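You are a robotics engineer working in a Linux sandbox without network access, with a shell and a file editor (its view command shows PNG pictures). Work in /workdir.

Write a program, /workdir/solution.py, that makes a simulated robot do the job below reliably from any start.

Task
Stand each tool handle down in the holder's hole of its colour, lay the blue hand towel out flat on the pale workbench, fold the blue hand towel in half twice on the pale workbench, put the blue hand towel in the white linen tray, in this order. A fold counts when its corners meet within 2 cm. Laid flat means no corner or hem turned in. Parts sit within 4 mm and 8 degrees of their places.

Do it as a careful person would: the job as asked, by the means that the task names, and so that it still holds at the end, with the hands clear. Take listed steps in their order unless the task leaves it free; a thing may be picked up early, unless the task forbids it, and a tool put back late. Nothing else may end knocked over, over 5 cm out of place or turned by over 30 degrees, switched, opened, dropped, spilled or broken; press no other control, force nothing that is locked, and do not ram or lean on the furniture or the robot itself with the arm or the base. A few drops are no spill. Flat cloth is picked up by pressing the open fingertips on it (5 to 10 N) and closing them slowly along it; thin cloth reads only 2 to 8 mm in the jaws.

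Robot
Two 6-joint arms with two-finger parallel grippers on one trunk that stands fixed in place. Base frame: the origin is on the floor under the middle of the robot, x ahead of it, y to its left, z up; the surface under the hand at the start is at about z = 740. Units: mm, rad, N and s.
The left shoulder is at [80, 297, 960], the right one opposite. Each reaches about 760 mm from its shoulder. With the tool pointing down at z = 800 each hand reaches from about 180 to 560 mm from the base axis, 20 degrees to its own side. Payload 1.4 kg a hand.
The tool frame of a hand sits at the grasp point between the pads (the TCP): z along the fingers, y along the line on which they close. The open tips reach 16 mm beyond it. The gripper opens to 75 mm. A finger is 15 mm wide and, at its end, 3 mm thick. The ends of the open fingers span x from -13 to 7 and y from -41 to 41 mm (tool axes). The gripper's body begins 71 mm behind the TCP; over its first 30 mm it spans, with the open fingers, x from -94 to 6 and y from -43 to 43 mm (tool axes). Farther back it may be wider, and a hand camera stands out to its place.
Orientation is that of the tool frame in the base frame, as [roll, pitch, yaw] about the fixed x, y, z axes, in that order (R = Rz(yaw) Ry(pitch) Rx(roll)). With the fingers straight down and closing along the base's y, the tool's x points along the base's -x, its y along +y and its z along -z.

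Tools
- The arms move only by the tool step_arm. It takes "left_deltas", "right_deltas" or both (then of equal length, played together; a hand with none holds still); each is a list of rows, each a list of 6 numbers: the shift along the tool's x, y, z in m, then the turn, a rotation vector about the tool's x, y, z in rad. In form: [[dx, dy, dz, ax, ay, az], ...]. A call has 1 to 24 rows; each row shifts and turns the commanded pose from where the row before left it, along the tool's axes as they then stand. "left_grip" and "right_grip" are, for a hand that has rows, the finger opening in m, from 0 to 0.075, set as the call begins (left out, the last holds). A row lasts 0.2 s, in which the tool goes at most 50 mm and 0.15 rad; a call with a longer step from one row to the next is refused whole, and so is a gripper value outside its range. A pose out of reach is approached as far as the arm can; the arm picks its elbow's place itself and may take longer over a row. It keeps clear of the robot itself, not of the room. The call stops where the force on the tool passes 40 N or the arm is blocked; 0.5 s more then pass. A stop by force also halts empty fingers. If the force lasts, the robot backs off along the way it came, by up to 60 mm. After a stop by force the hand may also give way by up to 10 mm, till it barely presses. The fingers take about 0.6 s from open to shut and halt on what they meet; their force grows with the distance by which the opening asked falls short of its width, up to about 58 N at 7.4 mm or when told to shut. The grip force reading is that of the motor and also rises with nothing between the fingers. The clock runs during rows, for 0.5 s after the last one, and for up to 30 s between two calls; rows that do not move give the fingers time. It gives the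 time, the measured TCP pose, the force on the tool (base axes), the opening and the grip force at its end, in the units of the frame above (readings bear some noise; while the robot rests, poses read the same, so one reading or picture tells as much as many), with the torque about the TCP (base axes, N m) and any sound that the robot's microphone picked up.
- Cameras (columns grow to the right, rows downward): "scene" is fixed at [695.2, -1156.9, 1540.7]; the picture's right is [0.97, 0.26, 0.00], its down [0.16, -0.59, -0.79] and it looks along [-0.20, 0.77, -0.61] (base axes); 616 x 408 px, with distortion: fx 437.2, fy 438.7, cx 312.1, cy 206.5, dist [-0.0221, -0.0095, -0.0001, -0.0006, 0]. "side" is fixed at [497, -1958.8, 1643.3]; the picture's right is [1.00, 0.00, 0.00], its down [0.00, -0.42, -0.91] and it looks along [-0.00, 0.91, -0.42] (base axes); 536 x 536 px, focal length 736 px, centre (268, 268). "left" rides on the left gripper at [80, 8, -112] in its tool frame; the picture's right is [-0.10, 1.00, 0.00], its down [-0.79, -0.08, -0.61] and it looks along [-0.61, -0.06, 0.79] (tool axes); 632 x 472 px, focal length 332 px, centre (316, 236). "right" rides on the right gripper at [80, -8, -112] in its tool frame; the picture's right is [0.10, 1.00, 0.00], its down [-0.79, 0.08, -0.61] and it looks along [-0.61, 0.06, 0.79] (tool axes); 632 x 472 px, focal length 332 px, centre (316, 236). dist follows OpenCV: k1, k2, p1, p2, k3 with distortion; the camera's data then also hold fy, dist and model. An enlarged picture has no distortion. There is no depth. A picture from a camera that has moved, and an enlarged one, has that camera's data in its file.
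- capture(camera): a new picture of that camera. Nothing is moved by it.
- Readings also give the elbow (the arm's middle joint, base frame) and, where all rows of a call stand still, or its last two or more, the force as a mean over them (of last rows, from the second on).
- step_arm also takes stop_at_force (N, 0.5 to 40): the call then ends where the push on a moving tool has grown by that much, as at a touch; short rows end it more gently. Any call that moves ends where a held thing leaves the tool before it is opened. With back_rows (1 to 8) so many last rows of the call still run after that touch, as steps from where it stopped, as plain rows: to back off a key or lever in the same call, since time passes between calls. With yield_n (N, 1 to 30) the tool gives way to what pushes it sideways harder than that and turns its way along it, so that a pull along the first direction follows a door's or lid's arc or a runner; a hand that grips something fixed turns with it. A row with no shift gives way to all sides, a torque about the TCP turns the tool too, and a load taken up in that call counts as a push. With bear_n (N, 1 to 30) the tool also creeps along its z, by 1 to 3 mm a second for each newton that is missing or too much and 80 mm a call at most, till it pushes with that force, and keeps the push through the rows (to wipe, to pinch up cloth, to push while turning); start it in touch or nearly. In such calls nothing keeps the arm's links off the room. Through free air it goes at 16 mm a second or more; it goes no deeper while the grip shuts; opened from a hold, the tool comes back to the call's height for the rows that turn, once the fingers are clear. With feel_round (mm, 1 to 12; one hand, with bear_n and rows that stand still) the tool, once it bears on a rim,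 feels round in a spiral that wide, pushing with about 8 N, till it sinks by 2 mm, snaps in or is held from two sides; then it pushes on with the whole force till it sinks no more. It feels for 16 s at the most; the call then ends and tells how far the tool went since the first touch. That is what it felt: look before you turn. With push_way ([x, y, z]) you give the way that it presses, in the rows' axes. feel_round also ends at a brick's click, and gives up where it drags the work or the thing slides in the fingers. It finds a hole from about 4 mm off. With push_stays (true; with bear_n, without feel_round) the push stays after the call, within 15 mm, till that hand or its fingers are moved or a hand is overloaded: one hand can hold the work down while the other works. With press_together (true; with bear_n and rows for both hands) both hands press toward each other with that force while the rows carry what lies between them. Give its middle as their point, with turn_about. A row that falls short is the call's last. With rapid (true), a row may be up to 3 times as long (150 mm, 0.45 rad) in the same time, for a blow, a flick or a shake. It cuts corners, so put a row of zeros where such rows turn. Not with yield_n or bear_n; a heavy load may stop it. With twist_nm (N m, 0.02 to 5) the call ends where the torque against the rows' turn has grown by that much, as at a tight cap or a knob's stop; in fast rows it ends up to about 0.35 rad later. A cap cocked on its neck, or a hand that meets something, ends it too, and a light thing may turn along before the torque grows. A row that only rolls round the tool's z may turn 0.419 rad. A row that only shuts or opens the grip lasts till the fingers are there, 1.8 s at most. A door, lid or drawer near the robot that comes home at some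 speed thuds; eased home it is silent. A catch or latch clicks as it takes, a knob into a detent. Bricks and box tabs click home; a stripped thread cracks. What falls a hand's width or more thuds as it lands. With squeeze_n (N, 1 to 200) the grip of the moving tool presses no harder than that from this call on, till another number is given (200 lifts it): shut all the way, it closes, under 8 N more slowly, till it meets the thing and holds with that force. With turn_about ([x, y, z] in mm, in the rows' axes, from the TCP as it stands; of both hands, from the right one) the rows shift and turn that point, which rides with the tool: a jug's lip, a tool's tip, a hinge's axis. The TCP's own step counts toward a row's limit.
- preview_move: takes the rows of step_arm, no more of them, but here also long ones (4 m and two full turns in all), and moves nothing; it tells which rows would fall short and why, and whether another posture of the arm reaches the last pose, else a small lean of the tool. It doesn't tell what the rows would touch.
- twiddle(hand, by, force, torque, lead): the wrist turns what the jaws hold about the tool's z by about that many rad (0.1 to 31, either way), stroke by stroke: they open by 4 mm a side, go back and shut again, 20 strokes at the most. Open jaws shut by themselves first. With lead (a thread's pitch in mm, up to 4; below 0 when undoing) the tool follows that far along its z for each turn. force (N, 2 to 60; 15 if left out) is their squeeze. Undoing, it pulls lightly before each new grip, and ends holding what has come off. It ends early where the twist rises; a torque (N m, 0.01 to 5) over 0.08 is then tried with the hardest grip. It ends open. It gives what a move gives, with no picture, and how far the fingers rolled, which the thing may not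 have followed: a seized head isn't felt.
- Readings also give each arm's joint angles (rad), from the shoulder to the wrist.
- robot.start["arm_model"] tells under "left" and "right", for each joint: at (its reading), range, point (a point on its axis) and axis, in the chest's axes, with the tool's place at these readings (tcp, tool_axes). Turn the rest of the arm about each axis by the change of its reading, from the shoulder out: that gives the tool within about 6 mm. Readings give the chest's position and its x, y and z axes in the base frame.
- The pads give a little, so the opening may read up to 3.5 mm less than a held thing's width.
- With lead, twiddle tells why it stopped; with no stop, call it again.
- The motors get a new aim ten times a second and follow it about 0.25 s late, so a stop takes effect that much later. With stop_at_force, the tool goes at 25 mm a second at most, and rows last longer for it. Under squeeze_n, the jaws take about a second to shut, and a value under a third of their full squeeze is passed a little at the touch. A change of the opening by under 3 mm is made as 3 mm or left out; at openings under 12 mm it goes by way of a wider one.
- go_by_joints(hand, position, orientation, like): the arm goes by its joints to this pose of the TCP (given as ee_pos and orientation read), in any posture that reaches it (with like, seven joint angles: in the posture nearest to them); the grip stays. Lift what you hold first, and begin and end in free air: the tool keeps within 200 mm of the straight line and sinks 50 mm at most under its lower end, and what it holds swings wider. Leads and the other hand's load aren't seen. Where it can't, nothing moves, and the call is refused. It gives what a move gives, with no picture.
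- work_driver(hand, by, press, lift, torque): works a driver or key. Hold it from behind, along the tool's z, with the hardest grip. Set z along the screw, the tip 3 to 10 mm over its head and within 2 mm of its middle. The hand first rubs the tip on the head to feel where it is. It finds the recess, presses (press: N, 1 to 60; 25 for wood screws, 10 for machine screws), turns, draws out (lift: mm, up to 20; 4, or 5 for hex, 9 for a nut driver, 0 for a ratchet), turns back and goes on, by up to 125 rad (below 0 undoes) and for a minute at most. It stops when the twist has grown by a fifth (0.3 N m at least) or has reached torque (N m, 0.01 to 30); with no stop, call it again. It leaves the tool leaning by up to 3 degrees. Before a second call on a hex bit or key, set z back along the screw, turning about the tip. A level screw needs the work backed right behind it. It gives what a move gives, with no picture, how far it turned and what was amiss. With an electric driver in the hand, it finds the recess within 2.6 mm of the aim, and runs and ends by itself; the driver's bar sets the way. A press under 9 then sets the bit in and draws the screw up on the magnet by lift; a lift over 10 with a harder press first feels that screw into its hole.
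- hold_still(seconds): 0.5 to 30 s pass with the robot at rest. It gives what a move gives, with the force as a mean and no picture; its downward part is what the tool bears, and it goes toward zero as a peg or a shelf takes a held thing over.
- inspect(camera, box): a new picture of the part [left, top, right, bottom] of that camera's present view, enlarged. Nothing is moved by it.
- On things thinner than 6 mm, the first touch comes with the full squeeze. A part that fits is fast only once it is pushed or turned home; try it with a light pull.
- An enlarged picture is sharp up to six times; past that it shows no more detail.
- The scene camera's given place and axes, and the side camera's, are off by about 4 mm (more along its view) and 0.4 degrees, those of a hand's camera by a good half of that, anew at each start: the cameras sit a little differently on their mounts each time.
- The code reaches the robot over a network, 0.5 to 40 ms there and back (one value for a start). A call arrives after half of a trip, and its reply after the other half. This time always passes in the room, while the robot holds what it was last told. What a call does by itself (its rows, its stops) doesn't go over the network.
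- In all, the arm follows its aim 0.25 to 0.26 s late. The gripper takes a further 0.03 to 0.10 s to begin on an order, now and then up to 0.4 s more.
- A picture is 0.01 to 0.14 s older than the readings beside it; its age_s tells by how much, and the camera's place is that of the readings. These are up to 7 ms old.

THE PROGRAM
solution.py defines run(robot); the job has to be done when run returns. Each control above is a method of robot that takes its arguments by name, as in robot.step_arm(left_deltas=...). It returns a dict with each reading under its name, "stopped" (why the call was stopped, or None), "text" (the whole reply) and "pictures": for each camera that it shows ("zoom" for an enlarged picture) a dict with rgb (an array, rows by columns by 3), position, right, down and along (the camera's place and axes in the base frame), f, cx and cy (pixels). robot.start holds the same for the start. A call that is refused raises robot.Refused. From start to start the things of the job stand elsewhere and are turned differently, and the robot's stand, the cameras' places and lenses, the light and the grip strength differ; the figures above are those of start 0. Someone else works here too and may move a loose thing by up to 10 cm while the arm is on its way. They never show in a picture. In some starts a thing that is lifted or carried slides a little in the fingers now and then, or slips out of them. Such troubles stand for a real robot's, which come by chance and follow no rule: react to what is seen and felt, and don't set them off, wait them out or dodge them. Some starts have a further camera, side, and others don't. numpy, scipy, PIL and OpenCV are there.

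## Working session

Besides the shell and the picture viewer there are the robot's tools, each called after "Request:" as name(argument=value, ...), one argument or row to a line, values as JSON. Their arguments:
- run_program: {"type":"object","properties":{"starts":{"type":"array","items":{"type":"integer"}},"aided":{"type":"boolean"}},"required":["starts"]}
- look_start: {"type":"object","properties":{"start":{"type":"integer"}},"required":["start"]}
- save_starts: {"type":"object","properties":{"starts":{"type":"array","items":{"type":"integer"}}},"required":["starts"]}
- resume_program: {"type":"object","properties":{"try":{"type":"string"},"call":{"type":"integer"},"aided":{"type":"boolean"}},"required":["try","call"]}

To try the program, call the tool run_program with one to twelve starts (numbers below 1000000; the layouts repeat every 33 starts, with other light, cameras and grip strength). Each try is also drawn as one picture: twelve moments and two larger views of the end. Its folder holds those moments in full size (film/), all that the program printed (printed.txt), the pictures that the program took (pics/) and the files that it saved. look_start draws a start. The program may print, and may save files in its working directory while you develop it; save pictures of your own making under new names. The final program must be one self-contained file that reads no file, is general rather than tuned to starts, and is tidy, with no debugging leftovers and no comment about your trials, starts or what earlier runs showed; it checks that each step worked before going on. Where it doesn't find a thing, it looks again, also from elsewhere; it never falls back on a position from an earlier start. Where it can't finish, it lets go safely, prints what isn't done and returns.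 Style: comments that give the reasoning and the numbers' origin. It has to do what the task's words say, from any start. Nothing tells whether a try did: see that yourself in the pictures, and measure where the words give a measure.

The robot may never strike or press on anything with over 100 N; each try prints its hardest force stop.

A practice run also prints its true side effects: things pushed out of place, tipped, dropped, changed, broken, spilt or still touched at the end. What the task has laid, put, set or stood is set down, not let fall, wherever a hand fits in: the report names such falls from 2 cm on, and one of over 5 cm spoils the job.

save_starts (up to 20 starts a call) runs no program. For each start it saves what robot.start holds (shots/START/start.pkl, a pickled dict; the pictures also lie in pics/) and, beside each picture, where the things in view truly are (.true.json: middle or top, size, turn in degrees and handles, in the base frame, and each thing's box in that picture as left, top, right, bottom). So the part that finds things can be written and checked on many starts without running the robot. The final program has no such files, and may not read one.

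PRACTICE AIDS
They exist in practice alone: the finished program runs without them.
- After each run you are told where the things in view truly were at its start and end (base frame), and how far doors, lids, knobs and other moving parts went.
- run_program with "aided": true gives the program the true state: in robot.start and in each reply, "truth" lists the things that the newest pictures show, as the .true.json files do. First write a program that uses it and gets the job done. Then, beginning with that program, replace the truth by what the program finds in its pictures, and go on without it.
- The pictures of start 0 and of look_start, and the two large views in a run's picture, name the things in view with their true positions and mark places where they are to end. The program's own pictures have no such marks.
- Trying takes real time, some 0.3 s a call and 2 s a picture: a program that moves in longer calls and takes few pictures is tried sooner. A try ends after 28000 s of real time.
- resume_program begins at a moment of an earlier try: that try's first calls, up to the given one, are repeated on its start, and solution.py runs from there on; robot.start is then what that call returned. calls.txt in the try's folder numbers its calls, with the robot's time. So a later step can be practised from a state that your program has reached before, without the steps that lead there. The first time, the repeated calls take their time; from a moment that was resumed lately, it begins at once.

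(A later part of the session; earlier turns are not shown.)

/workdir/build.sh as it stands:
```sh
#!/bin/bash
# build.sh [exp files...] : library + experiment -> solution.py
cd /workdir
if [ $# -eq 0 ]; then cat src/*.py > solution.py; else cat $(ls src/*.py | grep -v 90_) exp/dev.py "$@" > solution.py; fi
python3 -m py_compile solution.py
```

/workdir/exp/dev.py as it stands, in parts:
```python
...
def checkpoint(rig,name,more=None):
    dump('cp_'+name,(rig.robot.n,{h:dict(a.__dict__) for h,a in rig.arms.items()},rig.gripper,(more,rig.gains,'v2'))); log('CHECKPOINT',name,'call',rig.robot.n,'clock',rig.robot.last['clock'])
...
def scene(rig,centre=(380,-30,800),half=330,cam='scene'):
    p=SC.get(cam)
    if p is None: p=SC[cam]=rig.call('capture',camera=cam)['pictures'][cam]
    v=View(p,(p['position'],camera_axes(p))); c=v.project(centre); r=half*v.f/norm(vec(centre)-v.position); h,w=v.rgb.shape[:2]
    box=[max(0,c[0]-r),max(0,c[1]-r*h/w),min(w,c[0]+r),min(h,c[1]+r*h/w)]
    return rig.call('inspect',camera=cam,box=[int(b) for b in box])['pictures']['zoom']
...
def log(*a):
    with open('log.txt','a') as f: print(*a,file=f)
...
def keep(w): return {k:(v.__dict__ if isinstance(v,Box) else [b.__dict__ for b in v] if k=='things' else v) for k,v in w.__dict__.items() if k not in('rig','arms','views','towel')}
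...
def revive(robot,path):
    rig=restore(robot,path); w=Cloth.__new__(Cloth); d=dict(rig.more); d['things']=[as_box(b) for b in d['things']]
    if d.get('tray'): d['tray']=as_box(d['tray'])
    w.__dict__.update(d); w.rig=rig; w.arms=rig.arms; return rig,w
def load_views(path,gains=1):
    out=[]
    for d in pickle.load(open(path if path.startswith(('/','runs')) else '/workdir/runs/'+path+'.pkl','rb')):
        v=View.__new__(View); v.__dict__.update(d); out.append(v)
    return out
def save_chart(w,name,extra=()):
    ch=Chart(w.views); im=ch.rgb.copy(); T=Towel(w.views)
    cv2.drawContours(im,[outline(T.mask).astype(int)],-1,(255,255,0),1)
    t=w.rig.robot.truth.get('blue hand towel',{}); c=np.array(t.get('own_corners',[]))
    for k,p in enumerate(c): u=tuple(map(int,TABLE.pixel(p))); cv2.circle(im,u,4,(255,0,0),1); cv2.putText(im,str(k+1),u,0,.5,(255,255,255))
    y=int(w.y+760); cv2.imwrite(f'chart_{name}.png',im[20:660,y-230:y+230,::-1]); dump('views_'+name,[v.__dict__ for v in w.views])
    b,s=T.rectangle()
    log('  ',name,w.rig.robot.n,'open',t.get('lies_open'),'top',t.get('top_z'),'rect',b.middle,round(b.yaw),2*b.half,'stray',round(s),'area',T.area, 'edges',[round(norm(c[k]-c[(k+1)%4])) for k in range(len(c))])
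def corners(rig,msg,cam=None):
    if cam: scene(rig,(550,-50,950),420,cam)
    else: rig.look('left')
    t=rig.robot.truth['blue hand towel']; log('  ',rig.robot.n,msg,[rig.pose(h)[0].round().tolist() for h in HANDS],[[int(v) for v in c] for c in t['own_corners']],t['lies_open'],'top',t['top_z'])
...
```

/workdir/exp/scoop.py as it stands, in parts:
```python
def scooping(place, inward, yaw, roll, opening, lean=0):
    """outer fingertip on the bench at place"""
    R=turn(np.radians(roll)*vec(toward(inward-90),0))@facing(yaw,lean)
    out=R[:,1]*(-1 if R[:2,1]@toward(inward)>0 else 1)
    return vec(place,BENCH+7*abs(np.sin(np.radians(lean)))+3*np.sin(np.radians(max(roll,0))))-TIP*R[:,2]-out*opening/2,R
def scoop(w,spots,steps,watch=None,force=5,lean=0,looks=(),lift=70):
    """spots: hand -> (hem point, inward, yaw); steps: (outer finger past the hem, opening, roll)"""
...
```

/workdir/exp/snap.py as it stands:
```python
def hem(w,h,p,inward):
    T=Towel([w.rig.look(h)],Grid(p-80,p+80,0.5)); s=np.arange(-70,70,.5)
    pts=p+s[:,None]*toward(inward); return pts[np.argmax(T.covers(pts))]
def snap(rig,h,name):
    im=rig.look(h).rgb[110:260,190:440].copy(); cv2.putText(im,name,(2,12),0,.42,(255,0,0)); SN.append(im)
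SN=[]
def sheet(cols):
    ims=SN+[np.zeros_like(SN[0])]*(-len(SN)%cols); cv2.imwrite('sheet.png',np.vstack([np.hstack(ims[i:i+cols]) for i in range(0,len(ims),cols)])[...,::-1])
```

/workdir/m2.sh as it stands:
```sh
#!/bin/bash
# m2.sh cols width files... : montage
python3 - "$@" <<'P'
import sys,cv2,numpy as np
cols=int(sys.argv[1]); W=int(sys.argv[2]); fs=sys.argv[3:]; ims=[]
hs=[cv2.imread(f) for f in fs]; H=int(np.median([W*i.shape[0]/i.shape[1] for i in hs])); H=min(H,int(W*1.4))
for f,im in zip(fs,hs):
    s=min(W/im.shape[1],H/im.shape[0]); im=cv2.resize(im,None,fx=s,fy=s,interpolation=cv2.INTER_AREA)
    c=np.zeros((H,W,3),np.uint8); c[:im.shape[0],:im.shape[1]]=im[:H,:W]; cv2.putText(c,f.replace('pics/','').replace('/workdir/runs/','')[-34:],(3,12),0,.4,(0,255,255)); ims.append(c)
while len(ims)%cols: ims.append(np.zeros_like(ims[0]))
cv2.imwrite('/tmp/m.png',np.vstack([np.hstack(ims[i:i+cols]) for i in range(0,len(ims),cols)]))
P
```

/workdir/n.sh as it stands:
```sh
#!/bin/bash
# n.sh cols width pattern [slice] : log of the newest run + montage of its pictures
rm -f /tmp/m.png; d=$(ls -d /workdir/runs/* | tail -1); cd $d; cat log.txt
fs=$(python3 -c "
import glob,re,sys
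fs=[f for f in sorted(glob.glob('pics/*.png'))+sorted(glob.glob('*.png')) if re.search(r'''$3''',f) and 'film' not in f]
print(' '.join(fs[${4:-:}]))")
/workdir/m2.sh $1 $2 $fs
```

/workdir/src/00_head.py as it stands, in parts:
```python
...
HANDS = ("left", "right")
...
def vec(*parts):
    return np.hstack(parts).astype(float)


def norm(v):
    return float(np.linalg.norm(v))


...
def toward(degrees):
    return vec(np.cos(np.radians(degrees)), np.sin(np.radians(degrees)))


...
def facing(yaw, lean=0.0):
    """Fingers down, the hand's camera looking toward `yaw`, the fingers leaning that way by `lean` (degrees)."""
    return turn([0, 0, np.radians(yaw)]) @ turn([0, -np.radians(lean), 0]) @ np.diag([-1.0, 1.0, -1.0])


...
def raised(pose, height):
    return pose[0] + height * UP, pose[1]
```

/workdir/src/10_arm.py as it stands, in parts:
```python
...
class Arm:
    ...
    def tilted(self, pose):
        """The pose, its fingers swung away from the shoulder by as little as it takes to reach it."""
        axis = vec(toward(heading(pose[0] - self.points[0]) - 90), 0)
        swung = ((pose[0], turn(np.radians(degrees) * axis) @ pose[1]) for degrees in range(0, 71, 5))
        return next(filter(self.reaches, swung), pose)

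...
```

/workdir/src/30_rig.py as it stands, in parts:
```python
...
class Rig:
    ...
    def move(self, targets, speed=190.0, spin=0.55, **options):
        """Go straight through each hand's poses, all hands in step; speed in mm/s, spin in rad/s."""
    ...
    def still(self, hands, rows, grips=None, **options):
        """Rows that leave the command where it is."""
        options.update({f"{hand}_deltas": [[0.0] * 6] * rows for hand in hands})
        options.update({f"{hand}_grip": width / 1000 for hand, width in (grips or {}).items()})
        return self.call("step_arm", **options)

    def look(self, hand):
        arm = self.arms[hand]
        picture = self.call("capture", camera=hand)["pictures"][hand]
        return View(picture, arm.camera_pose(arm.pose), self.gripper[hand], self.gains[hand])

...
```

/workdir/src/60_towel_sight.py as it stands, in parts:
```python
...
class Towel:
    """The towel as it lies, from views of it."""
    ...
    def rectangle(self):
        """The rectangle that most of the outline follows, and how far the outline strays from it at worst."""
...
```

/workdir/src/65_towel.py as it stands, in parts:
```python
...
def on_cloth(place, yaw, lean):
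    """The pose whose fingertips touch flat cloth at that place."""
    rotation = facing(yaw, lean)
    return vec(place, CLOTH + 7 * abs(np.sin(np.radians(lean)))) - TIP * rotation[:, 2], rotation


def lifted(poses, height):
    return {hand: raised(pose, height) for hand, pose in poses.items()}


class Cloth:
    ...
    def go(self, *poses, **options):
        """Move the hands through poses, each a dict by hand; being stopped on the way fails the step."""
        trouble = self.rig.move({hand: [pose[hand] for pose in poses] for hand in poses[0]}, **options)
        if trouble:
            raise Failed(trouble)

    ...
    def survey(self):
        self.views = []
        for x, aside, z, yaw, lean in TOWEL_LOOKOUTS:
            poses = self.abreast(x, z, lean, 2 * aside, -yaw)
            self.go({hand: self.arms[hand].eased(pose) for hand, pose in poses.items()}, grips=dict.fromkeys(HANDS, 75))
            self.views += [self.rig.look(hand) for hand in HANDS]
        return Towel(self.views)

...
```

View /tmp/m.png

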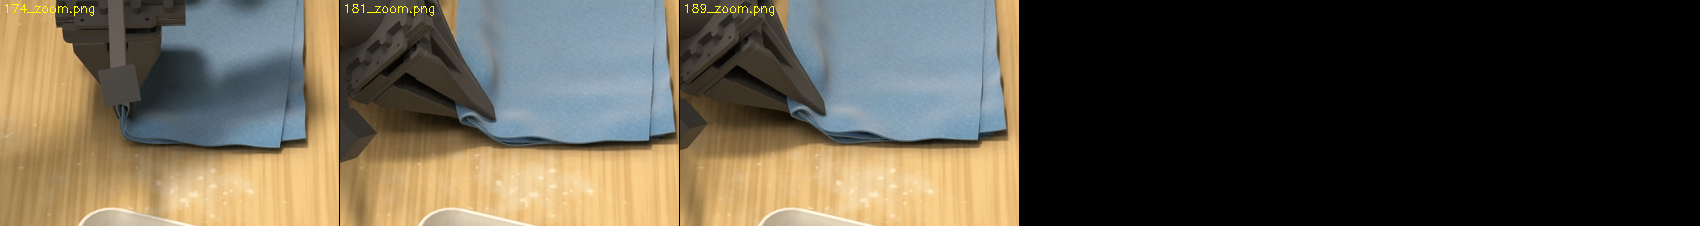

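```bash
cd /workdir && cat > exp/t26.py <<'E'
def true_corners(rig):
    rig.look('right'); return np.array(rig.robot.truth['blue hand towel']['own_corners'])
def main(robot):
    rig,w=revive(robot,'034_start198/cp_f1'); b=Towel(load_views('034_start198/views_f1')).rectangle()[0]
    w.go({'left':(vec(300,200,950),facing(-46,12))}); h='right'; inward=b.yaw+90
    for span,force,lean,inset in VAR:
        p=b.middle-b.half[1]*b.axes[1]
        w.go({h:w.arms[h].tilted(raised(on_cloth(p+18*b.axes[1],inward,lean),50))},grips={h:75}); p=hem(w,h,p,inward); c0=true_corners(rig)
        P={h:w.arms[h].tilted(on_cloth(p+inset*b.axes[1],inward,lean))}
        w.go(lifted(P,10),grips={h:span},speed=90); w.go(lifted(P,2),speed=50); rig.still(P,8,bear_n=force)
        for k,share in enumerate((0.85,0.7,0.5,0.3,0)):
            rig.still(P,2,grips={h:share*span},bear_n=force)
            if k in(0,1,2,4):
                snap(rig,h,f'{span} {force}N {lean} o={w.arms[h].opening}'); c=np.array(rig.robot.truth['blue hand towel']['own_corners'])
                d=(c-c0)[:,:2]@b.axes[0]; log(span,force,lean,share,'gathered top',round(d[1]-d[0]),'bottom',round(d[2]-d[3]),'o',w.arms[h].opening,'F',w.arms[h].force[2])
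        # undo by pushing outward
        for share in (0.3,0.6,1): rig.still(P,2,grips={h:share*span},bear_n=force)
        rig.move(lifted(P,60),speed=90); sheet(4); c=true_corners(rig); d=(c-c0)[:,:2]@b.axes[0]; log('   after undo',round(d[1]-d[0]),round(d[2]-d[3]))
VAR=[(66,18,12,18),(66,18,0,14),(66,3,12,18)]
E
./build.sh exp/snap.py exp/t26.py
```

```text
(no output)
```

Request:
resume_program(
  try="034_start198",
  call=108,
  aided=true,
)

```text
start 198: the program ran to its end; ended at 199 s after 61 calls; force stops 0; side effects: none; picture: runs/046_start198/film.png
truly, at the start (base frame, mm): clay tool holder middle [562.0, 240.0, 771.0], turned -90.0 degrees; red round brush middle [302.0, 245.0, 767.0], turned 135.0 degrees; blue flat brush middle [347.0, 246.0, 767.0], turned 135.0 degrees; green loop tool middle [392.0, 243.0, 767.0], turned 134.0 degrees; yellow ball tool middle [437.0, 245.0, 767.0], turned 139.0 degrees; black paddle tool middle [482.0, 244.0, 767.0], turned 137.0 degrees; blue hand towel middle [421.0, -159.0, 757.0], its own corners [[488.0, -135.0, 741.0], [516.0, -221.0, 789.0], [389.0, -273.0, 741.0], [226.0, -81.0, 734.0]], 35% lying open; pale workbench top [582.0, -150.0, 740.0], turned -90.0 degrees; kit tray top [469.0, -439.0, 744.0], turned -109.0 degrees; tool rest middle [392.0, 274.0, 757.0], turned -90.0 degrees; tool board middle [437.0, 240.0, 744.0], turned -90.0 degrees
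truly, at the end (base frame, mm): clay tool holder middle [562.0, 240.0, 771.0], turned -90.0 degrees; red round brush middle [302.0, 245.0, 767.0], turned 135.0 degrees; blue flat brush middle [347.0, 246.0, 767.0], turned 135.0 degrees; green loop tool middle [392.0, 243.0, 767.0], turned 134.0 degrees; yellow ball tool middle [437.0, 245.0, 767.0], turned 139.0 degrees; black paddle tool middle [482.0, 244.0, 767.0], turned 137.0 degrees; blue hand towel middle [465.0, -76.0, 745.0], its own corners [[628.0, -73.0, 741.0], [508.0, -224.0, 755.0], [484.0, -234.0, 752.0], [632.0, -48.0, 741.0]], 45% lying open; pale workbench top [582.0, -150.0, 740.0], turned -90.0 degrees; kit tray top [469.0, -439.0, 744.0], turned -109.0 degrees; tool rest middle [392.0, 274.0, 757.0], turned -90.0 degrees; tool board middle [437.0, 240.0, 744.0], turned -90.0 degrees; white linen tray middle [469.0, -439.0, 755.0], turned -109.0 degrees
```

```bash
cd /workdir && rm /tmp/m.png; d=$(ls -d runs/* | tail -1); cat $d/log.txt; cp $d/sheet.png /tmp/m.png
```

```text
   ! 116 ['stopped in row 2 (right hand): the held thing left the tool; the commanded pose is now the measured one']
66 18 12 0.85 gathered top 9 bottom 10 o 55.8 F 15.86
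66 18 12 0.7 gathered top 18 bottom 18 o 45.9 F 5.64
66 18 12 0.5 gathered top 34 bottom 35 o 32.6 F 11.15
66 18 12 0 gathered top 88 bottom 47 o 4.2 F 19.62
   after undo 62 21
66 18 0 0.85 gathered top 16 bottom 15 o 54.1 F 16.31
66 18 0 0.7 gathered top 21 bottom 20 o 44.5 F 17.69
   ! 140 ['stopped in row 2 (right hand): the held thing left the tool; the commanded pose is now the measured one']
66 18 0 0.5 gathered top 27 bottom 27 o 31.8 F 17.94
66 18 0 0 gathered top 39 bottom 34 o 8.6 F 15.87
   after undo 19 17
66 3 12 0.85 gathered top 3 bottom 3 o 56.2 F 5.84
66 3 12 0.7 gathered top 9 bottom 8 o 46.2 F 5.39
66 3 12 0.5 gathered top 18 bottom 18 o 31.8 F 5.38
66 3 12 0 gathered top 47 bottom 46 o 5.8 F 5.86
   after undo 21 20
```

View /tmp/m.png

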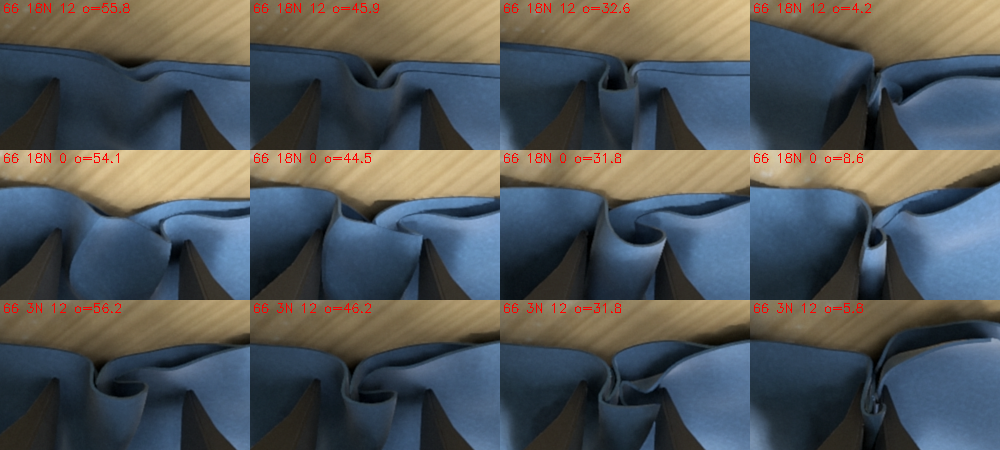

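```bash
cd /workdir && cat > exp/t27.py <<'E'
def main(robot):
    rig,w=revive(robot,'034_start198/cp_f1'); b=Towel(load_views('034_start198/views_f1')).rectangle()[0]
    spots={'left':(b.middle+b.half[1]*b.axes[1],b.yaw-90,b.yaw),'right':(b.middle-b.half[1]*b.axes[1],b.yaw+90,b.yaw)}
    w.go({h:raised(scooping(p-6*toward(i),i,y,3,56,10),60) for h,(p,i,y) in spots.items()},grips=dict.fromkeys(HANDS,75))
    spots={h:(hem(w,h,p,i),i,y) for h,(p,i,y) in spots.items()}
    P=scoop(w,spots,[(-6,56,3.5),(3,38,3.5),(12,20,4),(17,10,4),(22,0,4)],None,8,10,lift=40)
    for h in HANDS: snap(rig,h,h)
    W=norm(P['left'][0]-P['right'][0]); y=-90
    def at(x,z,lean): return {h:(vec(x,y+s*W/2,z),facing(0,lean)) for h,s in (('left',1),('right',-1))}
    w.go(lifted(P,165),speed=110); w.go(at(520,925,20),speed=110); checkpoint(rig,'hang',keep(w)|{'W':W})
    for lean,drag,zend in ((0,120,775),(25,120,772),(45,120,768),(45,170,775)):
        x0=320
        w.go(at(x0+110+drag,915,max(lean,30)),speed=110); rig.still(HANDS,3); corners(rig,'hang')
        w.go(at(x0+110+drag,890,max(lean,30)),at(x0+75+drag*.8,845,max(lean,20)),at(x0+drag*.5,zend+12,lean),at(x0,zend,lean),speed=90); corners(rig,f'down {lean} {drag}'); log([a.opening for a in w.arms.values()]); scene(rig,(x0+50,-120,760),170)
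        if drag==170: break
        w.go(at(x0+80,915,lean),speed=110)
    rig.still(HANDS,3,grips=dict.fromkeys(HANDS,30)); w.go(at(x0-35,zend+30,lean),at(x0-35,zend+80,lean),speed=80); corners(rig,'free'); scene(rig,(x0+50,-120,760),170)
    T=w.survey(); save_chart(w,'f2'); checkpoint(rig,'f2',keep(w))
E
./build.sh exp/snap.py exp/scoop.py exp/t27.py
```

```text
(no output)
```

Request:
resume_program(
  try="034_start198",
  call=108,
  aided=true,
)

```text
start 198: the program ran to its end; ended at 153 s after 19 calls; force stops 0; side effects: kit towel is still touched; picture: runs/047_start198/film.png
truly, at the start (base frame, mm): clay tool holder middle [562.0, 240.0, 771.0], turned -90.0 degrees; red round brush middle [302.0, 245.0, 767.0], turned 135.0 degrees; blue flat brush middle [347.0, 246.0, 767.0], turned 135.0 degrees; green loop tool middle [392.0, 243.0, 767.0], turned 134.0 degrees; yellow ball tool middle [437.0, 245.0, 767.0], turned 139.0 degrees; black paddle tool middle [482.0, 244.0, 767.0], turned 137.0 degrees; blue hand towel middle [421.0, -159.0, 757.0], its own corners [[488.0, -135.0, 741.0], [516.0, -221.0, 789.0], [389.0, -273.0, 741.0], [226.0, -81.0, 734.0]], 35% lying open; pale workbench top [582.0, -150.0, 740.0], turned -90.0 degrees; kit tray top [469.0, -439.0, 744.0], turned -109.0 degrees; tool rest middle [392.0, 274.0, 757.0], turned -90.0 degrees; tool board middle [437.0, 240.0, 744.0], turned -90.0 degrees
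truly, at the end (base frame, mm): clay tool holder middle [562.0, 240.0, 771.0], turned -90.0 degrees; red round brush middle [302.0, 245.0, 767.0], turned 135.0 degrees; blue flat brush middle [347.0, 246.0, 767.0], turned 135.0 degrees; green loop tool middle [392.0, 243.0, 767.0], turned 134.0 degrees; yellow ball tool middle [437.0, 245.0, 767.0], turned 139.0 degrees; black paddle tool middle [482.0, 244.0, 767.0], turned 137.0 degrees; blue hand towel middle [432.0, -69.0, 859.0], its own corners [[530.0, -120.0, 811.0], [467.0, -184.0, 798.0], [470.0, -188.0, 800.0], [533.0, -115.0, 794.0]], 21% lying open; pale workbench top [582.0, -150.0, 740.0], turned -90.0 degrees; kit tray top [469.0, -439.0, 744.0], turned -109.0 degrees; tool board middle [437.0, 240.0, 744.0], turned -90.0 degrees; tool rest middle [392.0, 274.0, 757.0], turned -90.0 degrees; white linen tray middle [469.0, -439.0, 755.0], turned -109.0 degrees
EXC OutOfReach("the left hand can't reach [511.   4. 921.]") [('main', 1521), ('go', 1202), ('move', 403), ('follow', 364), ('commands', 225), ('solve', 180), ('invert', 174)]
```

```bash
cd /workdir && ./n.sh 3 480 'zoom|chart'
```

```text
  at [array([-0.1,  0.3,  0.1]), array([-0.9,  0.1,  0.6])]
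   (3, 38, 3.5) [(array([-2. ,  2.7, -0.7]), 37.9, array([-6.1,  5.5,  9.5])), (array([2.8, 0.6, 0.1]), 37.9, array([-4.7, -1.9,  7.7]))]
   (12, 20, 4) [(array([ 5.7, -6.4, -0.2]), 18.4, array([-2.2,  2.8,  7.1])), (array([-0.6,  5. ,  0.3]), 18.2, array([-2.6, -1.5,  9.7]))]
   (17, 10, 4) [(array([ 7.9, -8.3, -0.4]), 11.2, array([-1.1,  0.6,  9.3])), (array([-1.9,  4.5,  0.5]), 9.1, array([-3.1, -1.1,  9.7]))]
   (22, 0, 4) [(array([ 8.9, -9.7,  0.5]), 3.5, array([ 1. , -1.2, 10.5])), (array([-2.1,  4.3,  1. ]), 5.0, array([-2.9, -0.2,  9.8]))]
  held [3.4, 4.8] [array([ 2.2, -3.9, 45.1]), array([-15.8,   3.7,  33.4])]
numpy/_core/fromnumeric.py:3860: RuntimeWarning: Mean of empty slice.
  return _methods._mean(a, axis=axis, dtype=dtype,
numpy/_core/_methods.py:144: RuntimeWarning: invalid value encountered in scalar divide
  ret = ret.dtype.type(ret / rcount)
Traceback (most recent call last):
  File "<stdin>", line 3, in <module>
ValueError: cannot convert float NaN to integer
```

View /tmp/m.png

```text
The path /tmp/m.png does not exist. Please provide a valid path.
```

```bash
cd /workdir; ls; wc -l src/*.py exp/*.py; cat build.sh n.sh
```

```text
__pycache__
build.sh
exp
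m2.sh
mont.py
n.sh
pics
runs
shots
solution.py
src
start0
v.sh
w.sh
    86 src/00_head.py
   156 src/10_arm.py
    92 src/20_view.py
   115 src/30_rig.py
   145 src/40_calib.py
    44 src/45_room.py
   119 src/50_tool_sight.py
   286 src/55_tools.py
   124 src/60_towel_sight.py
   153 src/65_towel.py
    27 exp/ba.py
    50 exp/ba2.py
    55 exp/ba3.py
    34 exp/ba4.py
    37 exp/ba5.py
    41 exp/base.py
    19 exp/cal1.py
    12 exp/cal2.py
    43 exp/chain.py
   157 exp/dev.py
    32 exp/fk.py
    28 exp/fold0.py
    19 exp/fr.py
    27 exp/lib.py
    26 exp/scoop.py
     8 exp/snap.py
    18 exp/t1.py
     9 exp/t10.py
    10 exp/t11.py
    24 exp/t12.py
    17 exp/t13.py
    31 exp/t14.py
     8 exp/t15.py
    23 exp/t16.py
    48 exp/t17.py
    48 exp/t17r.py
    12 exp/t18.py
    16 exp/t19.py
    31 exp/t2.py
    30 exp/t20.py
     6 exp/t21.py
    11 exp/t22.py
    19 exp/t23.py
    15 exp/t24.py
    14 exp/t25.py
    19 exp/t26.py
    18 exp/t27.py
    16 exp/t3.py
     3 exp/t4.py
    16 exp/t5.py
    20 exp/t6.py
    14 exp/t7.py
    26 exp/t8.py
    19 exp/t9.py
    19 exp/tips.py
  2495 total
#!/bin/bash
# build.sh [exp files...] : library + experiment -> solution.py
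cd /workdir
if [ $# -eq 0 ]; then cat src/*.py > solution.py; else cat $(ls src/*.py | grep -v 90_) exp/dev.py "$@" > solution.py; fi
python3 -m py_compile solution.py
#!/bin/bash
# n.sh cols width pattern [slice] : log of the newest run + montage of its pictures
rm -f /tmp/m.png; d=$(ls -d /workdir/runs/* | tail -1); cd $d; cat log.txt
fs=$(python3 -c "
import glob,re,sys
fs=[f for f in sorted(glob.glob('pics/*.png'))+sorted(glob.glob('*.png')) if re.search(r'''$3''',f) and 'film' not in f]
print(' '.join(fs[${4:-:}]))")
/workdir/m2.sh $1 $2 $fs
```

```bash
cd /workdir; cat src/00_head.py src/10_arm.py src/30_rig.py
```

```text
"""Stand five clay tools in their holder, then spread, fold twice and put away a hand towel.

Units are mm, rad and N in the robot's base frame.  A pose is a pair (point, rotation matrix).
"""
import itertools

import cv2
import numpy as np
from scipy import ndimage, optimize

HANDS = ("left", "right")
BENCH = 740.0       # height of the bench top; the calibration pins the frame to it
TIP = 16.0          # the fingertips reach this far beyond the TCP
UP = np.array([0.0, 0.0, 1.0])


class Failed(Exception):
    """A step could not be done."""


class OutOfReach(Failed):
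    """No posture of the arm gives the pose."""


# ---------------------------------------------------------------- geometry

def vec(*parts):
    return np.hstack(parts).astype(float)


def norm(v):
    return float(np.linalg.norm(v))


def unit(v):
    return np.asarray(v, float) / max(norm(v), 1e-9)


def turn(rotvec):
    return cv2.Rodrigues(np.asarray(rotvec, float))[0]


def rotvec(rotation):
    axis = 0.5 * vec(rotation[2, 1] - rotation[1, 2], rotation[0, 2] - rotation[2, 0], rotation[1, 0] - rotation[0, 1])
    sine, cosine = norm(axis), 0.5 * (np.trace(rotation) - 1)
    if sine < 1e-4 and cosine < 0:
        return cv2.Rodrigues(np.ascontiguousarray(rotation))[0].ravel()
    return unit(axis) * np.arctan2(sine, cosine)


def heading(v):
    """Direction of a vector in plan, in degrees from the base's x axis."""
    return float(np.degrees(np.arctan2(v[1], v[0])))


def toward(degrees):
    return vec(np.cos(np.radians(degrees)), np.sin(np.radians(degrees)))


def wrap(degrees):
    return (degrees + 180.0) % 360.0 - 180.0


def cross(a, b):
    return a[..., 0] * b[..., 1] - a[..., 1] * b[..., 0]


def fit_line(points):
    """A point on the line, its direction from first to last, and the points' scatter about it."""
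    middle = points.mean(axis=0)
    spread, axes = np.linalg.svd(points - middle, full_matrices=False)[1:]
    return middle, axes[0] * np.sign(axes[0] @ (points[-1] - points[0])), spread[1] / np.sqrt(len(points))


def facing(yaw, lean=0.0):
    """Fingers down, the hand's camera looking toward `yaw`, the fingers leaning that way by `lean` (degrees)."""
    return turn([0, 0, np.radians(yaw)]) @ turn([0, -np.radians(lean), 0]) @ np.diag([-1.0, 1.0, -1.0])


def between(a, b, share):
    return a[0] + share * (b[0] - a[0]), a[1] @ turn(share * rotvec(a[1].T @ b[1]))


def raised(pose, height):
    return pose[0] + height * UP, pose[1]


# ---------------------------------------------------------------- the arms

class Arm:
    """Kinematics of one arm: as its motors read (nominal), and as it truly stands."""

    JOINTS = [0, 1, 3, 4, 5, 6]     # the third of the seven listed joints is a dummy
    # Measured on this arm: how far each motor trails its command (friction), how far the link trails
    # the motor (gear play), and how far it bends per N m of its own weight.
    FRICTION = np.array([5.0, 12.0, 12.0, 7.0, 6.0, 6.0]) * 1e-3
    PLAY = np.radians([0.15, 0.06, 0.02, 0.08, 0.06, 0.10])
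    FLEX = np.radians([0.0, 0.04, 0.10, 0.50, 0.85, 0.50])
    MASSES = np.array([1.2, 1.0, 0.45, 0.4, 0.7])       # kg, upper arm to gripper
    # Spread of the errors that differ at each start: joint zeros, the base's shift and tilt,
    # the camera's shift and turn on its mount.
    SPREAD = vec(np.radians([0.3, 0.4, 0.4, 3.0, 3.0, 3.0]), [12.0] * 3, np.radians([0.4, 0.6]),
                 [2.5] * 3, np.radians([0.25] * 3))

    def __init__(self, hand, start):
        model = start["arm_model"][hand]
        self.hand = hand
        self.side = 1.0 if hand == "left" else -1.0
        self.zero = np.array(model["at"])[self.JOINTS]
        self.limits = np.array(model["range"])[self.JOINTS]
        self.axes = np.array([unit(model["axis"][j]) for j in self.JOINTS])
        self.points = np.array(model["point"])[self.JOINTS] + start["chest position"]
        self.home = vec(model["tcp"]) + start["chest position"], turn(rotvec(np.array(model["tool_axes"]).T))
        self.errors = np.zeros(len(self.SPREAD))
        self.read(start)
        self.command = self.q.copy()        # the joint angles that the motors are told, as far as known
        self.picture = picture = start["pictures"][hand]
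        point, rotation = self.chain(self.q)[:2]
        self.mount = rotation.T @ (picture["position"] - point), turn(rotvec(rotation.T @ camera_axes(picture)))

    def chain(self, q):
        """TCP point and rotation, and each joint's point and axis, for these angles."""
        rotation, shift = np.eye(3), np.zeros(3)
        points, axes = np.empty((6, 3)), np.empty((6, 3))
        for j in range(6):
            points[j], axes[j] = rotation @ self.points[j] + shift, rotation @ self.axes[j]
            rotation = rotation @ turn(self.axes[j] * (q[j] - self.zero[j]))
            shift = points[j] - rotation @ self.points[j]
        return rotation @ self.home[0] + shift, rotation @ self.home[1], points, axes

    def bend(self, q):
        tcp, _, points, axes = self.chain(q)
        centres = np.array([(points[1] + points[2]) / 2, (points[2] + points[3]) / 2, (points[3] + points[4]) / 2,
                            points[5], 0.6 * points[5] + 0.4 * tcp])
        torque = np.zeros(6)
        for j in range(1, 6):
            lever = self.MASSES[j - 1:] @ (centres[j - 1:] - points[j])
            torque[j] = 9.81e-3 * (lever[0] * axes[j, 1] - lever[1] * axes[j, 0])
        return self.FLEX * torque

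    def links(self):
        """Link angles as they stand now, but for the unknown joint zeros."""
        return self.q + self.bend(self.q) - self.PLAY * np.clip((self.command - self.q) / self.FRICTION, -1, 1)

    def true_pose(self, links, errors=None):
        errors = self.errors if errors is None else errors
        point, rotation = self.chain(links + errors[:6])[:2]
        tilt = turn(vec(errors[9:11], 0))
        return tilt @ (point - self.points[0]) + self.points[0] + errors[6:9], tilt @ rotation

    def true_mount(self, errors=None):
        errors = self.errors if errors is None else errors
        return self.mount[0] + errors[11:14], turn(errors[14:17]) @ self.mount[1]

    def camera_pose(self, pose, errors=None):
        offset, axes = self.true_mount(errors)
        return pose[0] + pose[1] @ offset, pose[1] @ axes

    @property
    def pose(self):
        return self.true_pose(self.links())

    def invert(self, pose, q):
        """Newton's method on the nominal chain, from the posture q."""
        q = q.copy()
        for _ in range(25):
            point, rotation, points, axes = self.chain(q)
            miss = vec(pose[0] - point, 200 * rotvec(pose[1] @ rotation.T))
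            if norm(miss) < 0.02:
                return q
            jacobian = np.vstack([np.cross(axes, point - points).T, 200 * axes.T])
            step = np.linalg.solve(jacobian.T @ jacobian + 4 * np.eye(6), jacobian.T @ miss)
            q += step * min(1.0, 0.5 / np.abs(step).max())
        raise OutOfReach(f"the {self.hand} hand can't reach {np.round(pose[0])}")

    def solve(self, pose, seed=None, margin=0.03):
        """Motor angles that truly put the TCP at the pose."""
        tilt = turn(vec(self.errors[9:11], 0))
        nominal = tilt.T @ (pose[0] - self.points[0] - self.errors[6:9]) + self.points[0], tilt.T @ pose[1]
        q = self.invert(nominal, self.q if seed is None else seed) - self.errors[:6]
        q[5] = np.radians(wrap(np.degrees(q[5])))
        q -= self.bend(q)
        # The elbow is straight at 0.24 rad; near there the hand can no longer be steered.
        if q[2] < 0.45 or np.any(q < self.limits[:, 0] + margin) or np.any(q > self.limits[:, 1] - margin):
            raise OutOfReach(f"the {self.hand} hand can't reach {np.round(pose[0])}")
        return q

    def reaches(self, *poses):
        q = vec(0.4, 0.4, 1.6, 1.0, 1.57, 0.2)      # a middling posture
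        try:
            for pose in poses:
                q = self.solve(pose, q, margin=0.07)
        except OutOfReach:
            return False
        return True

    def eased(self, pose):
        """The pose, turned toward the arm's easiest attitude by as little as it takes to reach it."""
        easy = pose[0], facing(heading(pose[0] - self.points[0]), 35)
        return next(filter(self.reaches, (between(pose, easy, share) for share in np.linspace(0, 1, 11))), pose)

    def tilted(self, pose):
        """The pose, its fingers swung away from the shoulder by as little as it takes to reach it."""
        axis = vec(toward(heading(pose[0] - self.points[0]) - 90), 0)
        swung = ((pose[0], turn(np.radians(degrees) * axis) @ pose[1]) for degrees in range(0, 71, 5))
        return next(filter(self.reaches, swung), pose)

    def read(self, reply):
        """Take up a reply's readings.  The pose is given more finely than the angles, so they come from it."""
        roll, pitch, yaw = reply[f"{self.hand}_orientation"]
        pose = vec(reply[f"{self.hand}_ee_pos"]), turn([0, 0, yaw]) @ turn([0, pitch, 0]) @ turn([roll, 0, 0])
        self.q = np.array(reply[f"{self.hand}_joint angles"])[self.JOINTS]
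        try:
            self.q = self.invert(pose, self.q)
        except OutOfReach:
            pass
        self.opening = reply[f"{self.hand}_opening"]
        self.force = vec(reply.get(f"{self.hand}_mean force", reply[f"{self.hand}_force"]))

    def commands(self, poses):
        """Motor commands along the poses, each joint led by its friction and play the way that it moves."""
        known = {-1: self.q}
        for k, pose in enumerate(poses):
            try:
                known[k] = self.solve(pose, known[max(known)])
            except OutOfReach:      # a stretch that is out of reach is bridged in the joints
                if k == len(poses) - 1:
                    raise
        angles = np.array([np.interp(range(len(poses)), list(known), joint) for joint in zip(*known.values())]).T
        q, lead, out = self.q, self.command - self.q, []
        for ahead in angles:
            moves = np.abs(ahead - q) > self.PLAY + 0.0008
            lead = np.where(moves, (self.FRICTION + self.PLAY) * np.sign(ahead - q), lead)
            q = np.where(moves, ahead, q)
            out.append(q + lead)
        return out

    def row(self, a, b):
        """The row of step_arm that takes the command from the angles a to b."""
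        (p, r), (p2, r2) = self.chain(a)[:2], self.chain(b)[:2]
        return vec(r.T @ (p2 - p) / 1000, rotvec(r.T @ r2))


# ---------------------------------------------------------------- moving and looking

class Rig:
    """The robot, driven in true coordinates."""

    ROW = 0.2       # seconds

    def __init__(self, robot):
        self.robot = robot
        self.arms = {hand: Arm(hand, robot.start) for hand in HANDS}
        self.gripper = {hand: None for hand in HANDS}       # the pixels that the open gripper covers
        self.gains = {hand: 1.0 for hand in HANDS}          # these take out each camera's colour cast

    def call(self, name, **arguments):
        try:
            reply = getattr(self.robot, name)(**arguments)
        except self.robot.Refused as refusal:
            raise Failed(f"{name} was refused: {refusal}") from refusal
        if "clock" in reply:
            for arm in self.arms.values():
                arm.read(reply)
        return reply

    def pose(self, hand):
        return self.arms[hand].pose

    def follow(self, paths, grips=None, pressing=False, **options):
        """Play equally long lists of poses, a row each.  Returns why the robot stopped short, or None."""
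        tracks = {hand: [self.arms[hand].command] + self.arms[hand].commands(path) for hand, path in paths.items()}
        steps, scale = [], 3 if options.get("rapid") else 1
        for k in range(1, len(next(iter(tracks.values())))):
            rows = [self.arms[hand].row(track[k - 1], track[k]) for hand, track in tracks.items()]
            parts = int(np.ceil(max([1] + [max(norm(row[:3]) / 0.047, norm(row[3:]) / 0.14) / scale for row in rows])))
            steps += [{hand: track[k - 1] + (track[k] - track[k - 1]) * (i + 1) / parts for hand, track in tracks.items()}
                      for i in range(parts)]
        options.update({f"{hand}_grip": width / 1000 for hand, width in (grips or {}).items()})
        size = int(np.ceil(len(steps) / np.ceil(len(steps) / 24)))
        for first in range(0, len(steps), size):
            for hand in paths:
                arm = self.arms[hand]
                angles = [arm.command] + [step[hand] for step in steps[first:first + size]]
                options[f"{hand}_deltas"] = [arm.row(a, b).tolist() for a, b in itertools.pairwise(angles)]
                arm.command = angles[-1]
            reply = self.call("step_arm", **options)
            trouble = reply["stopped"] or ("out of reach" if "out of reach" in reply["text"] else None)
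            if trouble or not pressing:
                for hand in paths:
                    self.resync(hand)
            if trouble:
                return trouble
        return None

    def resync(self, hand):
        """In free air a motor rests within its friction of the command, so any more is error in the record."""
        arm = self.arms[hand]
        arm.command = arm.q + np.clip(arm.command - arm.q, -1.25 * arm.FRICTION, 1.25 * arm.FRICTION)

    def move(self, targets, speed=190.0, spin=0.55, **options):
        """Go straight through each hand's poses, all hands in step; speed in mm/s, spin in rad/s."""
        targets = {hand: [self.pose(hand)] + (way if isinstance(way, list) else [way]) for hand, way in targets.items()}
        paths = {hand: [] for hand in targets}
        for k in range(1, max(map(len, targets.values()))):
            legs = {hand: (way[min(k - 1, len(way) - 1)], way[min(k, len(way) - 1)]) for hand, way in targets.items()}
            seconds = max(max(norm(b[0] - a[0]) / speed, norm(rotvec(a[1].T @ b[1])) / spin) for a, b in legs.values())
            count = max(1, int(np.ceil(seconds / self.ROW)))
            for hand, (a, b) in legs.items():
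                paths[hand] += [between(a, b, (i + 1) / count) for i in range(count)]
        return self.follow(paths, **options)

    def allows(self, *poses):
        """Whether the robot would take the hands through these poses (dicts by hand) without meeting itself."""
        rows = {}
        for hand in poses[0]:
            arm = self.arms[hand]
            if not arm.reaches(*[pose[hand] for pose in poses]):
                return False
            angles = [arm.command]
            try:
                for pose in poses:
                    angles.append(arm.solve(pose[hand], angles[-1]))
            except OutOfReach:
                return False
            rows[f"{hand}_deltas"] = [arm.row(a, b).tolist() for a, b in itertools.pairwise(angles)]
        return "fall short" not in self.call("preview_move", **rows)["text"]

    def settle(self, targets, within=1.5):
        """Take out what friction left over; returns the largest distance that remains."""
        for attempt in range(5):
            misses = {hand: norm(self.pose(hand)[0] - pose[0]) for hand, pose in targets.items()}
            astray = {hand: [targets[hand]] for hand, miss in misses.items() if miss > within}
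            if not astray or attempt == 4:
                return max(misses.values())
            self.follow(astray)

    def still(self, hands, rows, grips=None, **options):
        """Rows that leave the command where it is."""
        options.update({f"{hand}_deltas": [[0.0] * 6] * rows for hand in hands})
        options.update({f"{hand}_grip": width / 1000 for hand, width in (grips or {}).items()})
        return self.call("step_arm", **options)

    def look(self, hand):
        arm = self.arms[hand]
        picture = self.call("capture", camera=hand)["pictures"][hand]
        return View(picture, arm.camera_pose(arm.pose), self.gripper[hand], self.gains[hand])

    def look_closely(self, hand, point, reach):
        """An enlarged picture of what lies within `reach` of a point in the hand camera's present view."""
        arm = self.arms[hand]
        view = View(arm.picture, arm.camera_pose(arm.pose))
        size = vec(view.rgb.shape[1::-1])
        half = reach * view.f / norm(point - view.position) * size / size[1]
        middle = np.clip(view.project(point), half, size - half)
        picture = self.call("inspect", camera=hand, box=[int(v) for v in vec(middle - half, middle + half)])["pictures"]["zoom"]
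        return View(picture, arm.camera_pose(arm.pose), gains=self.gains[hand])
```

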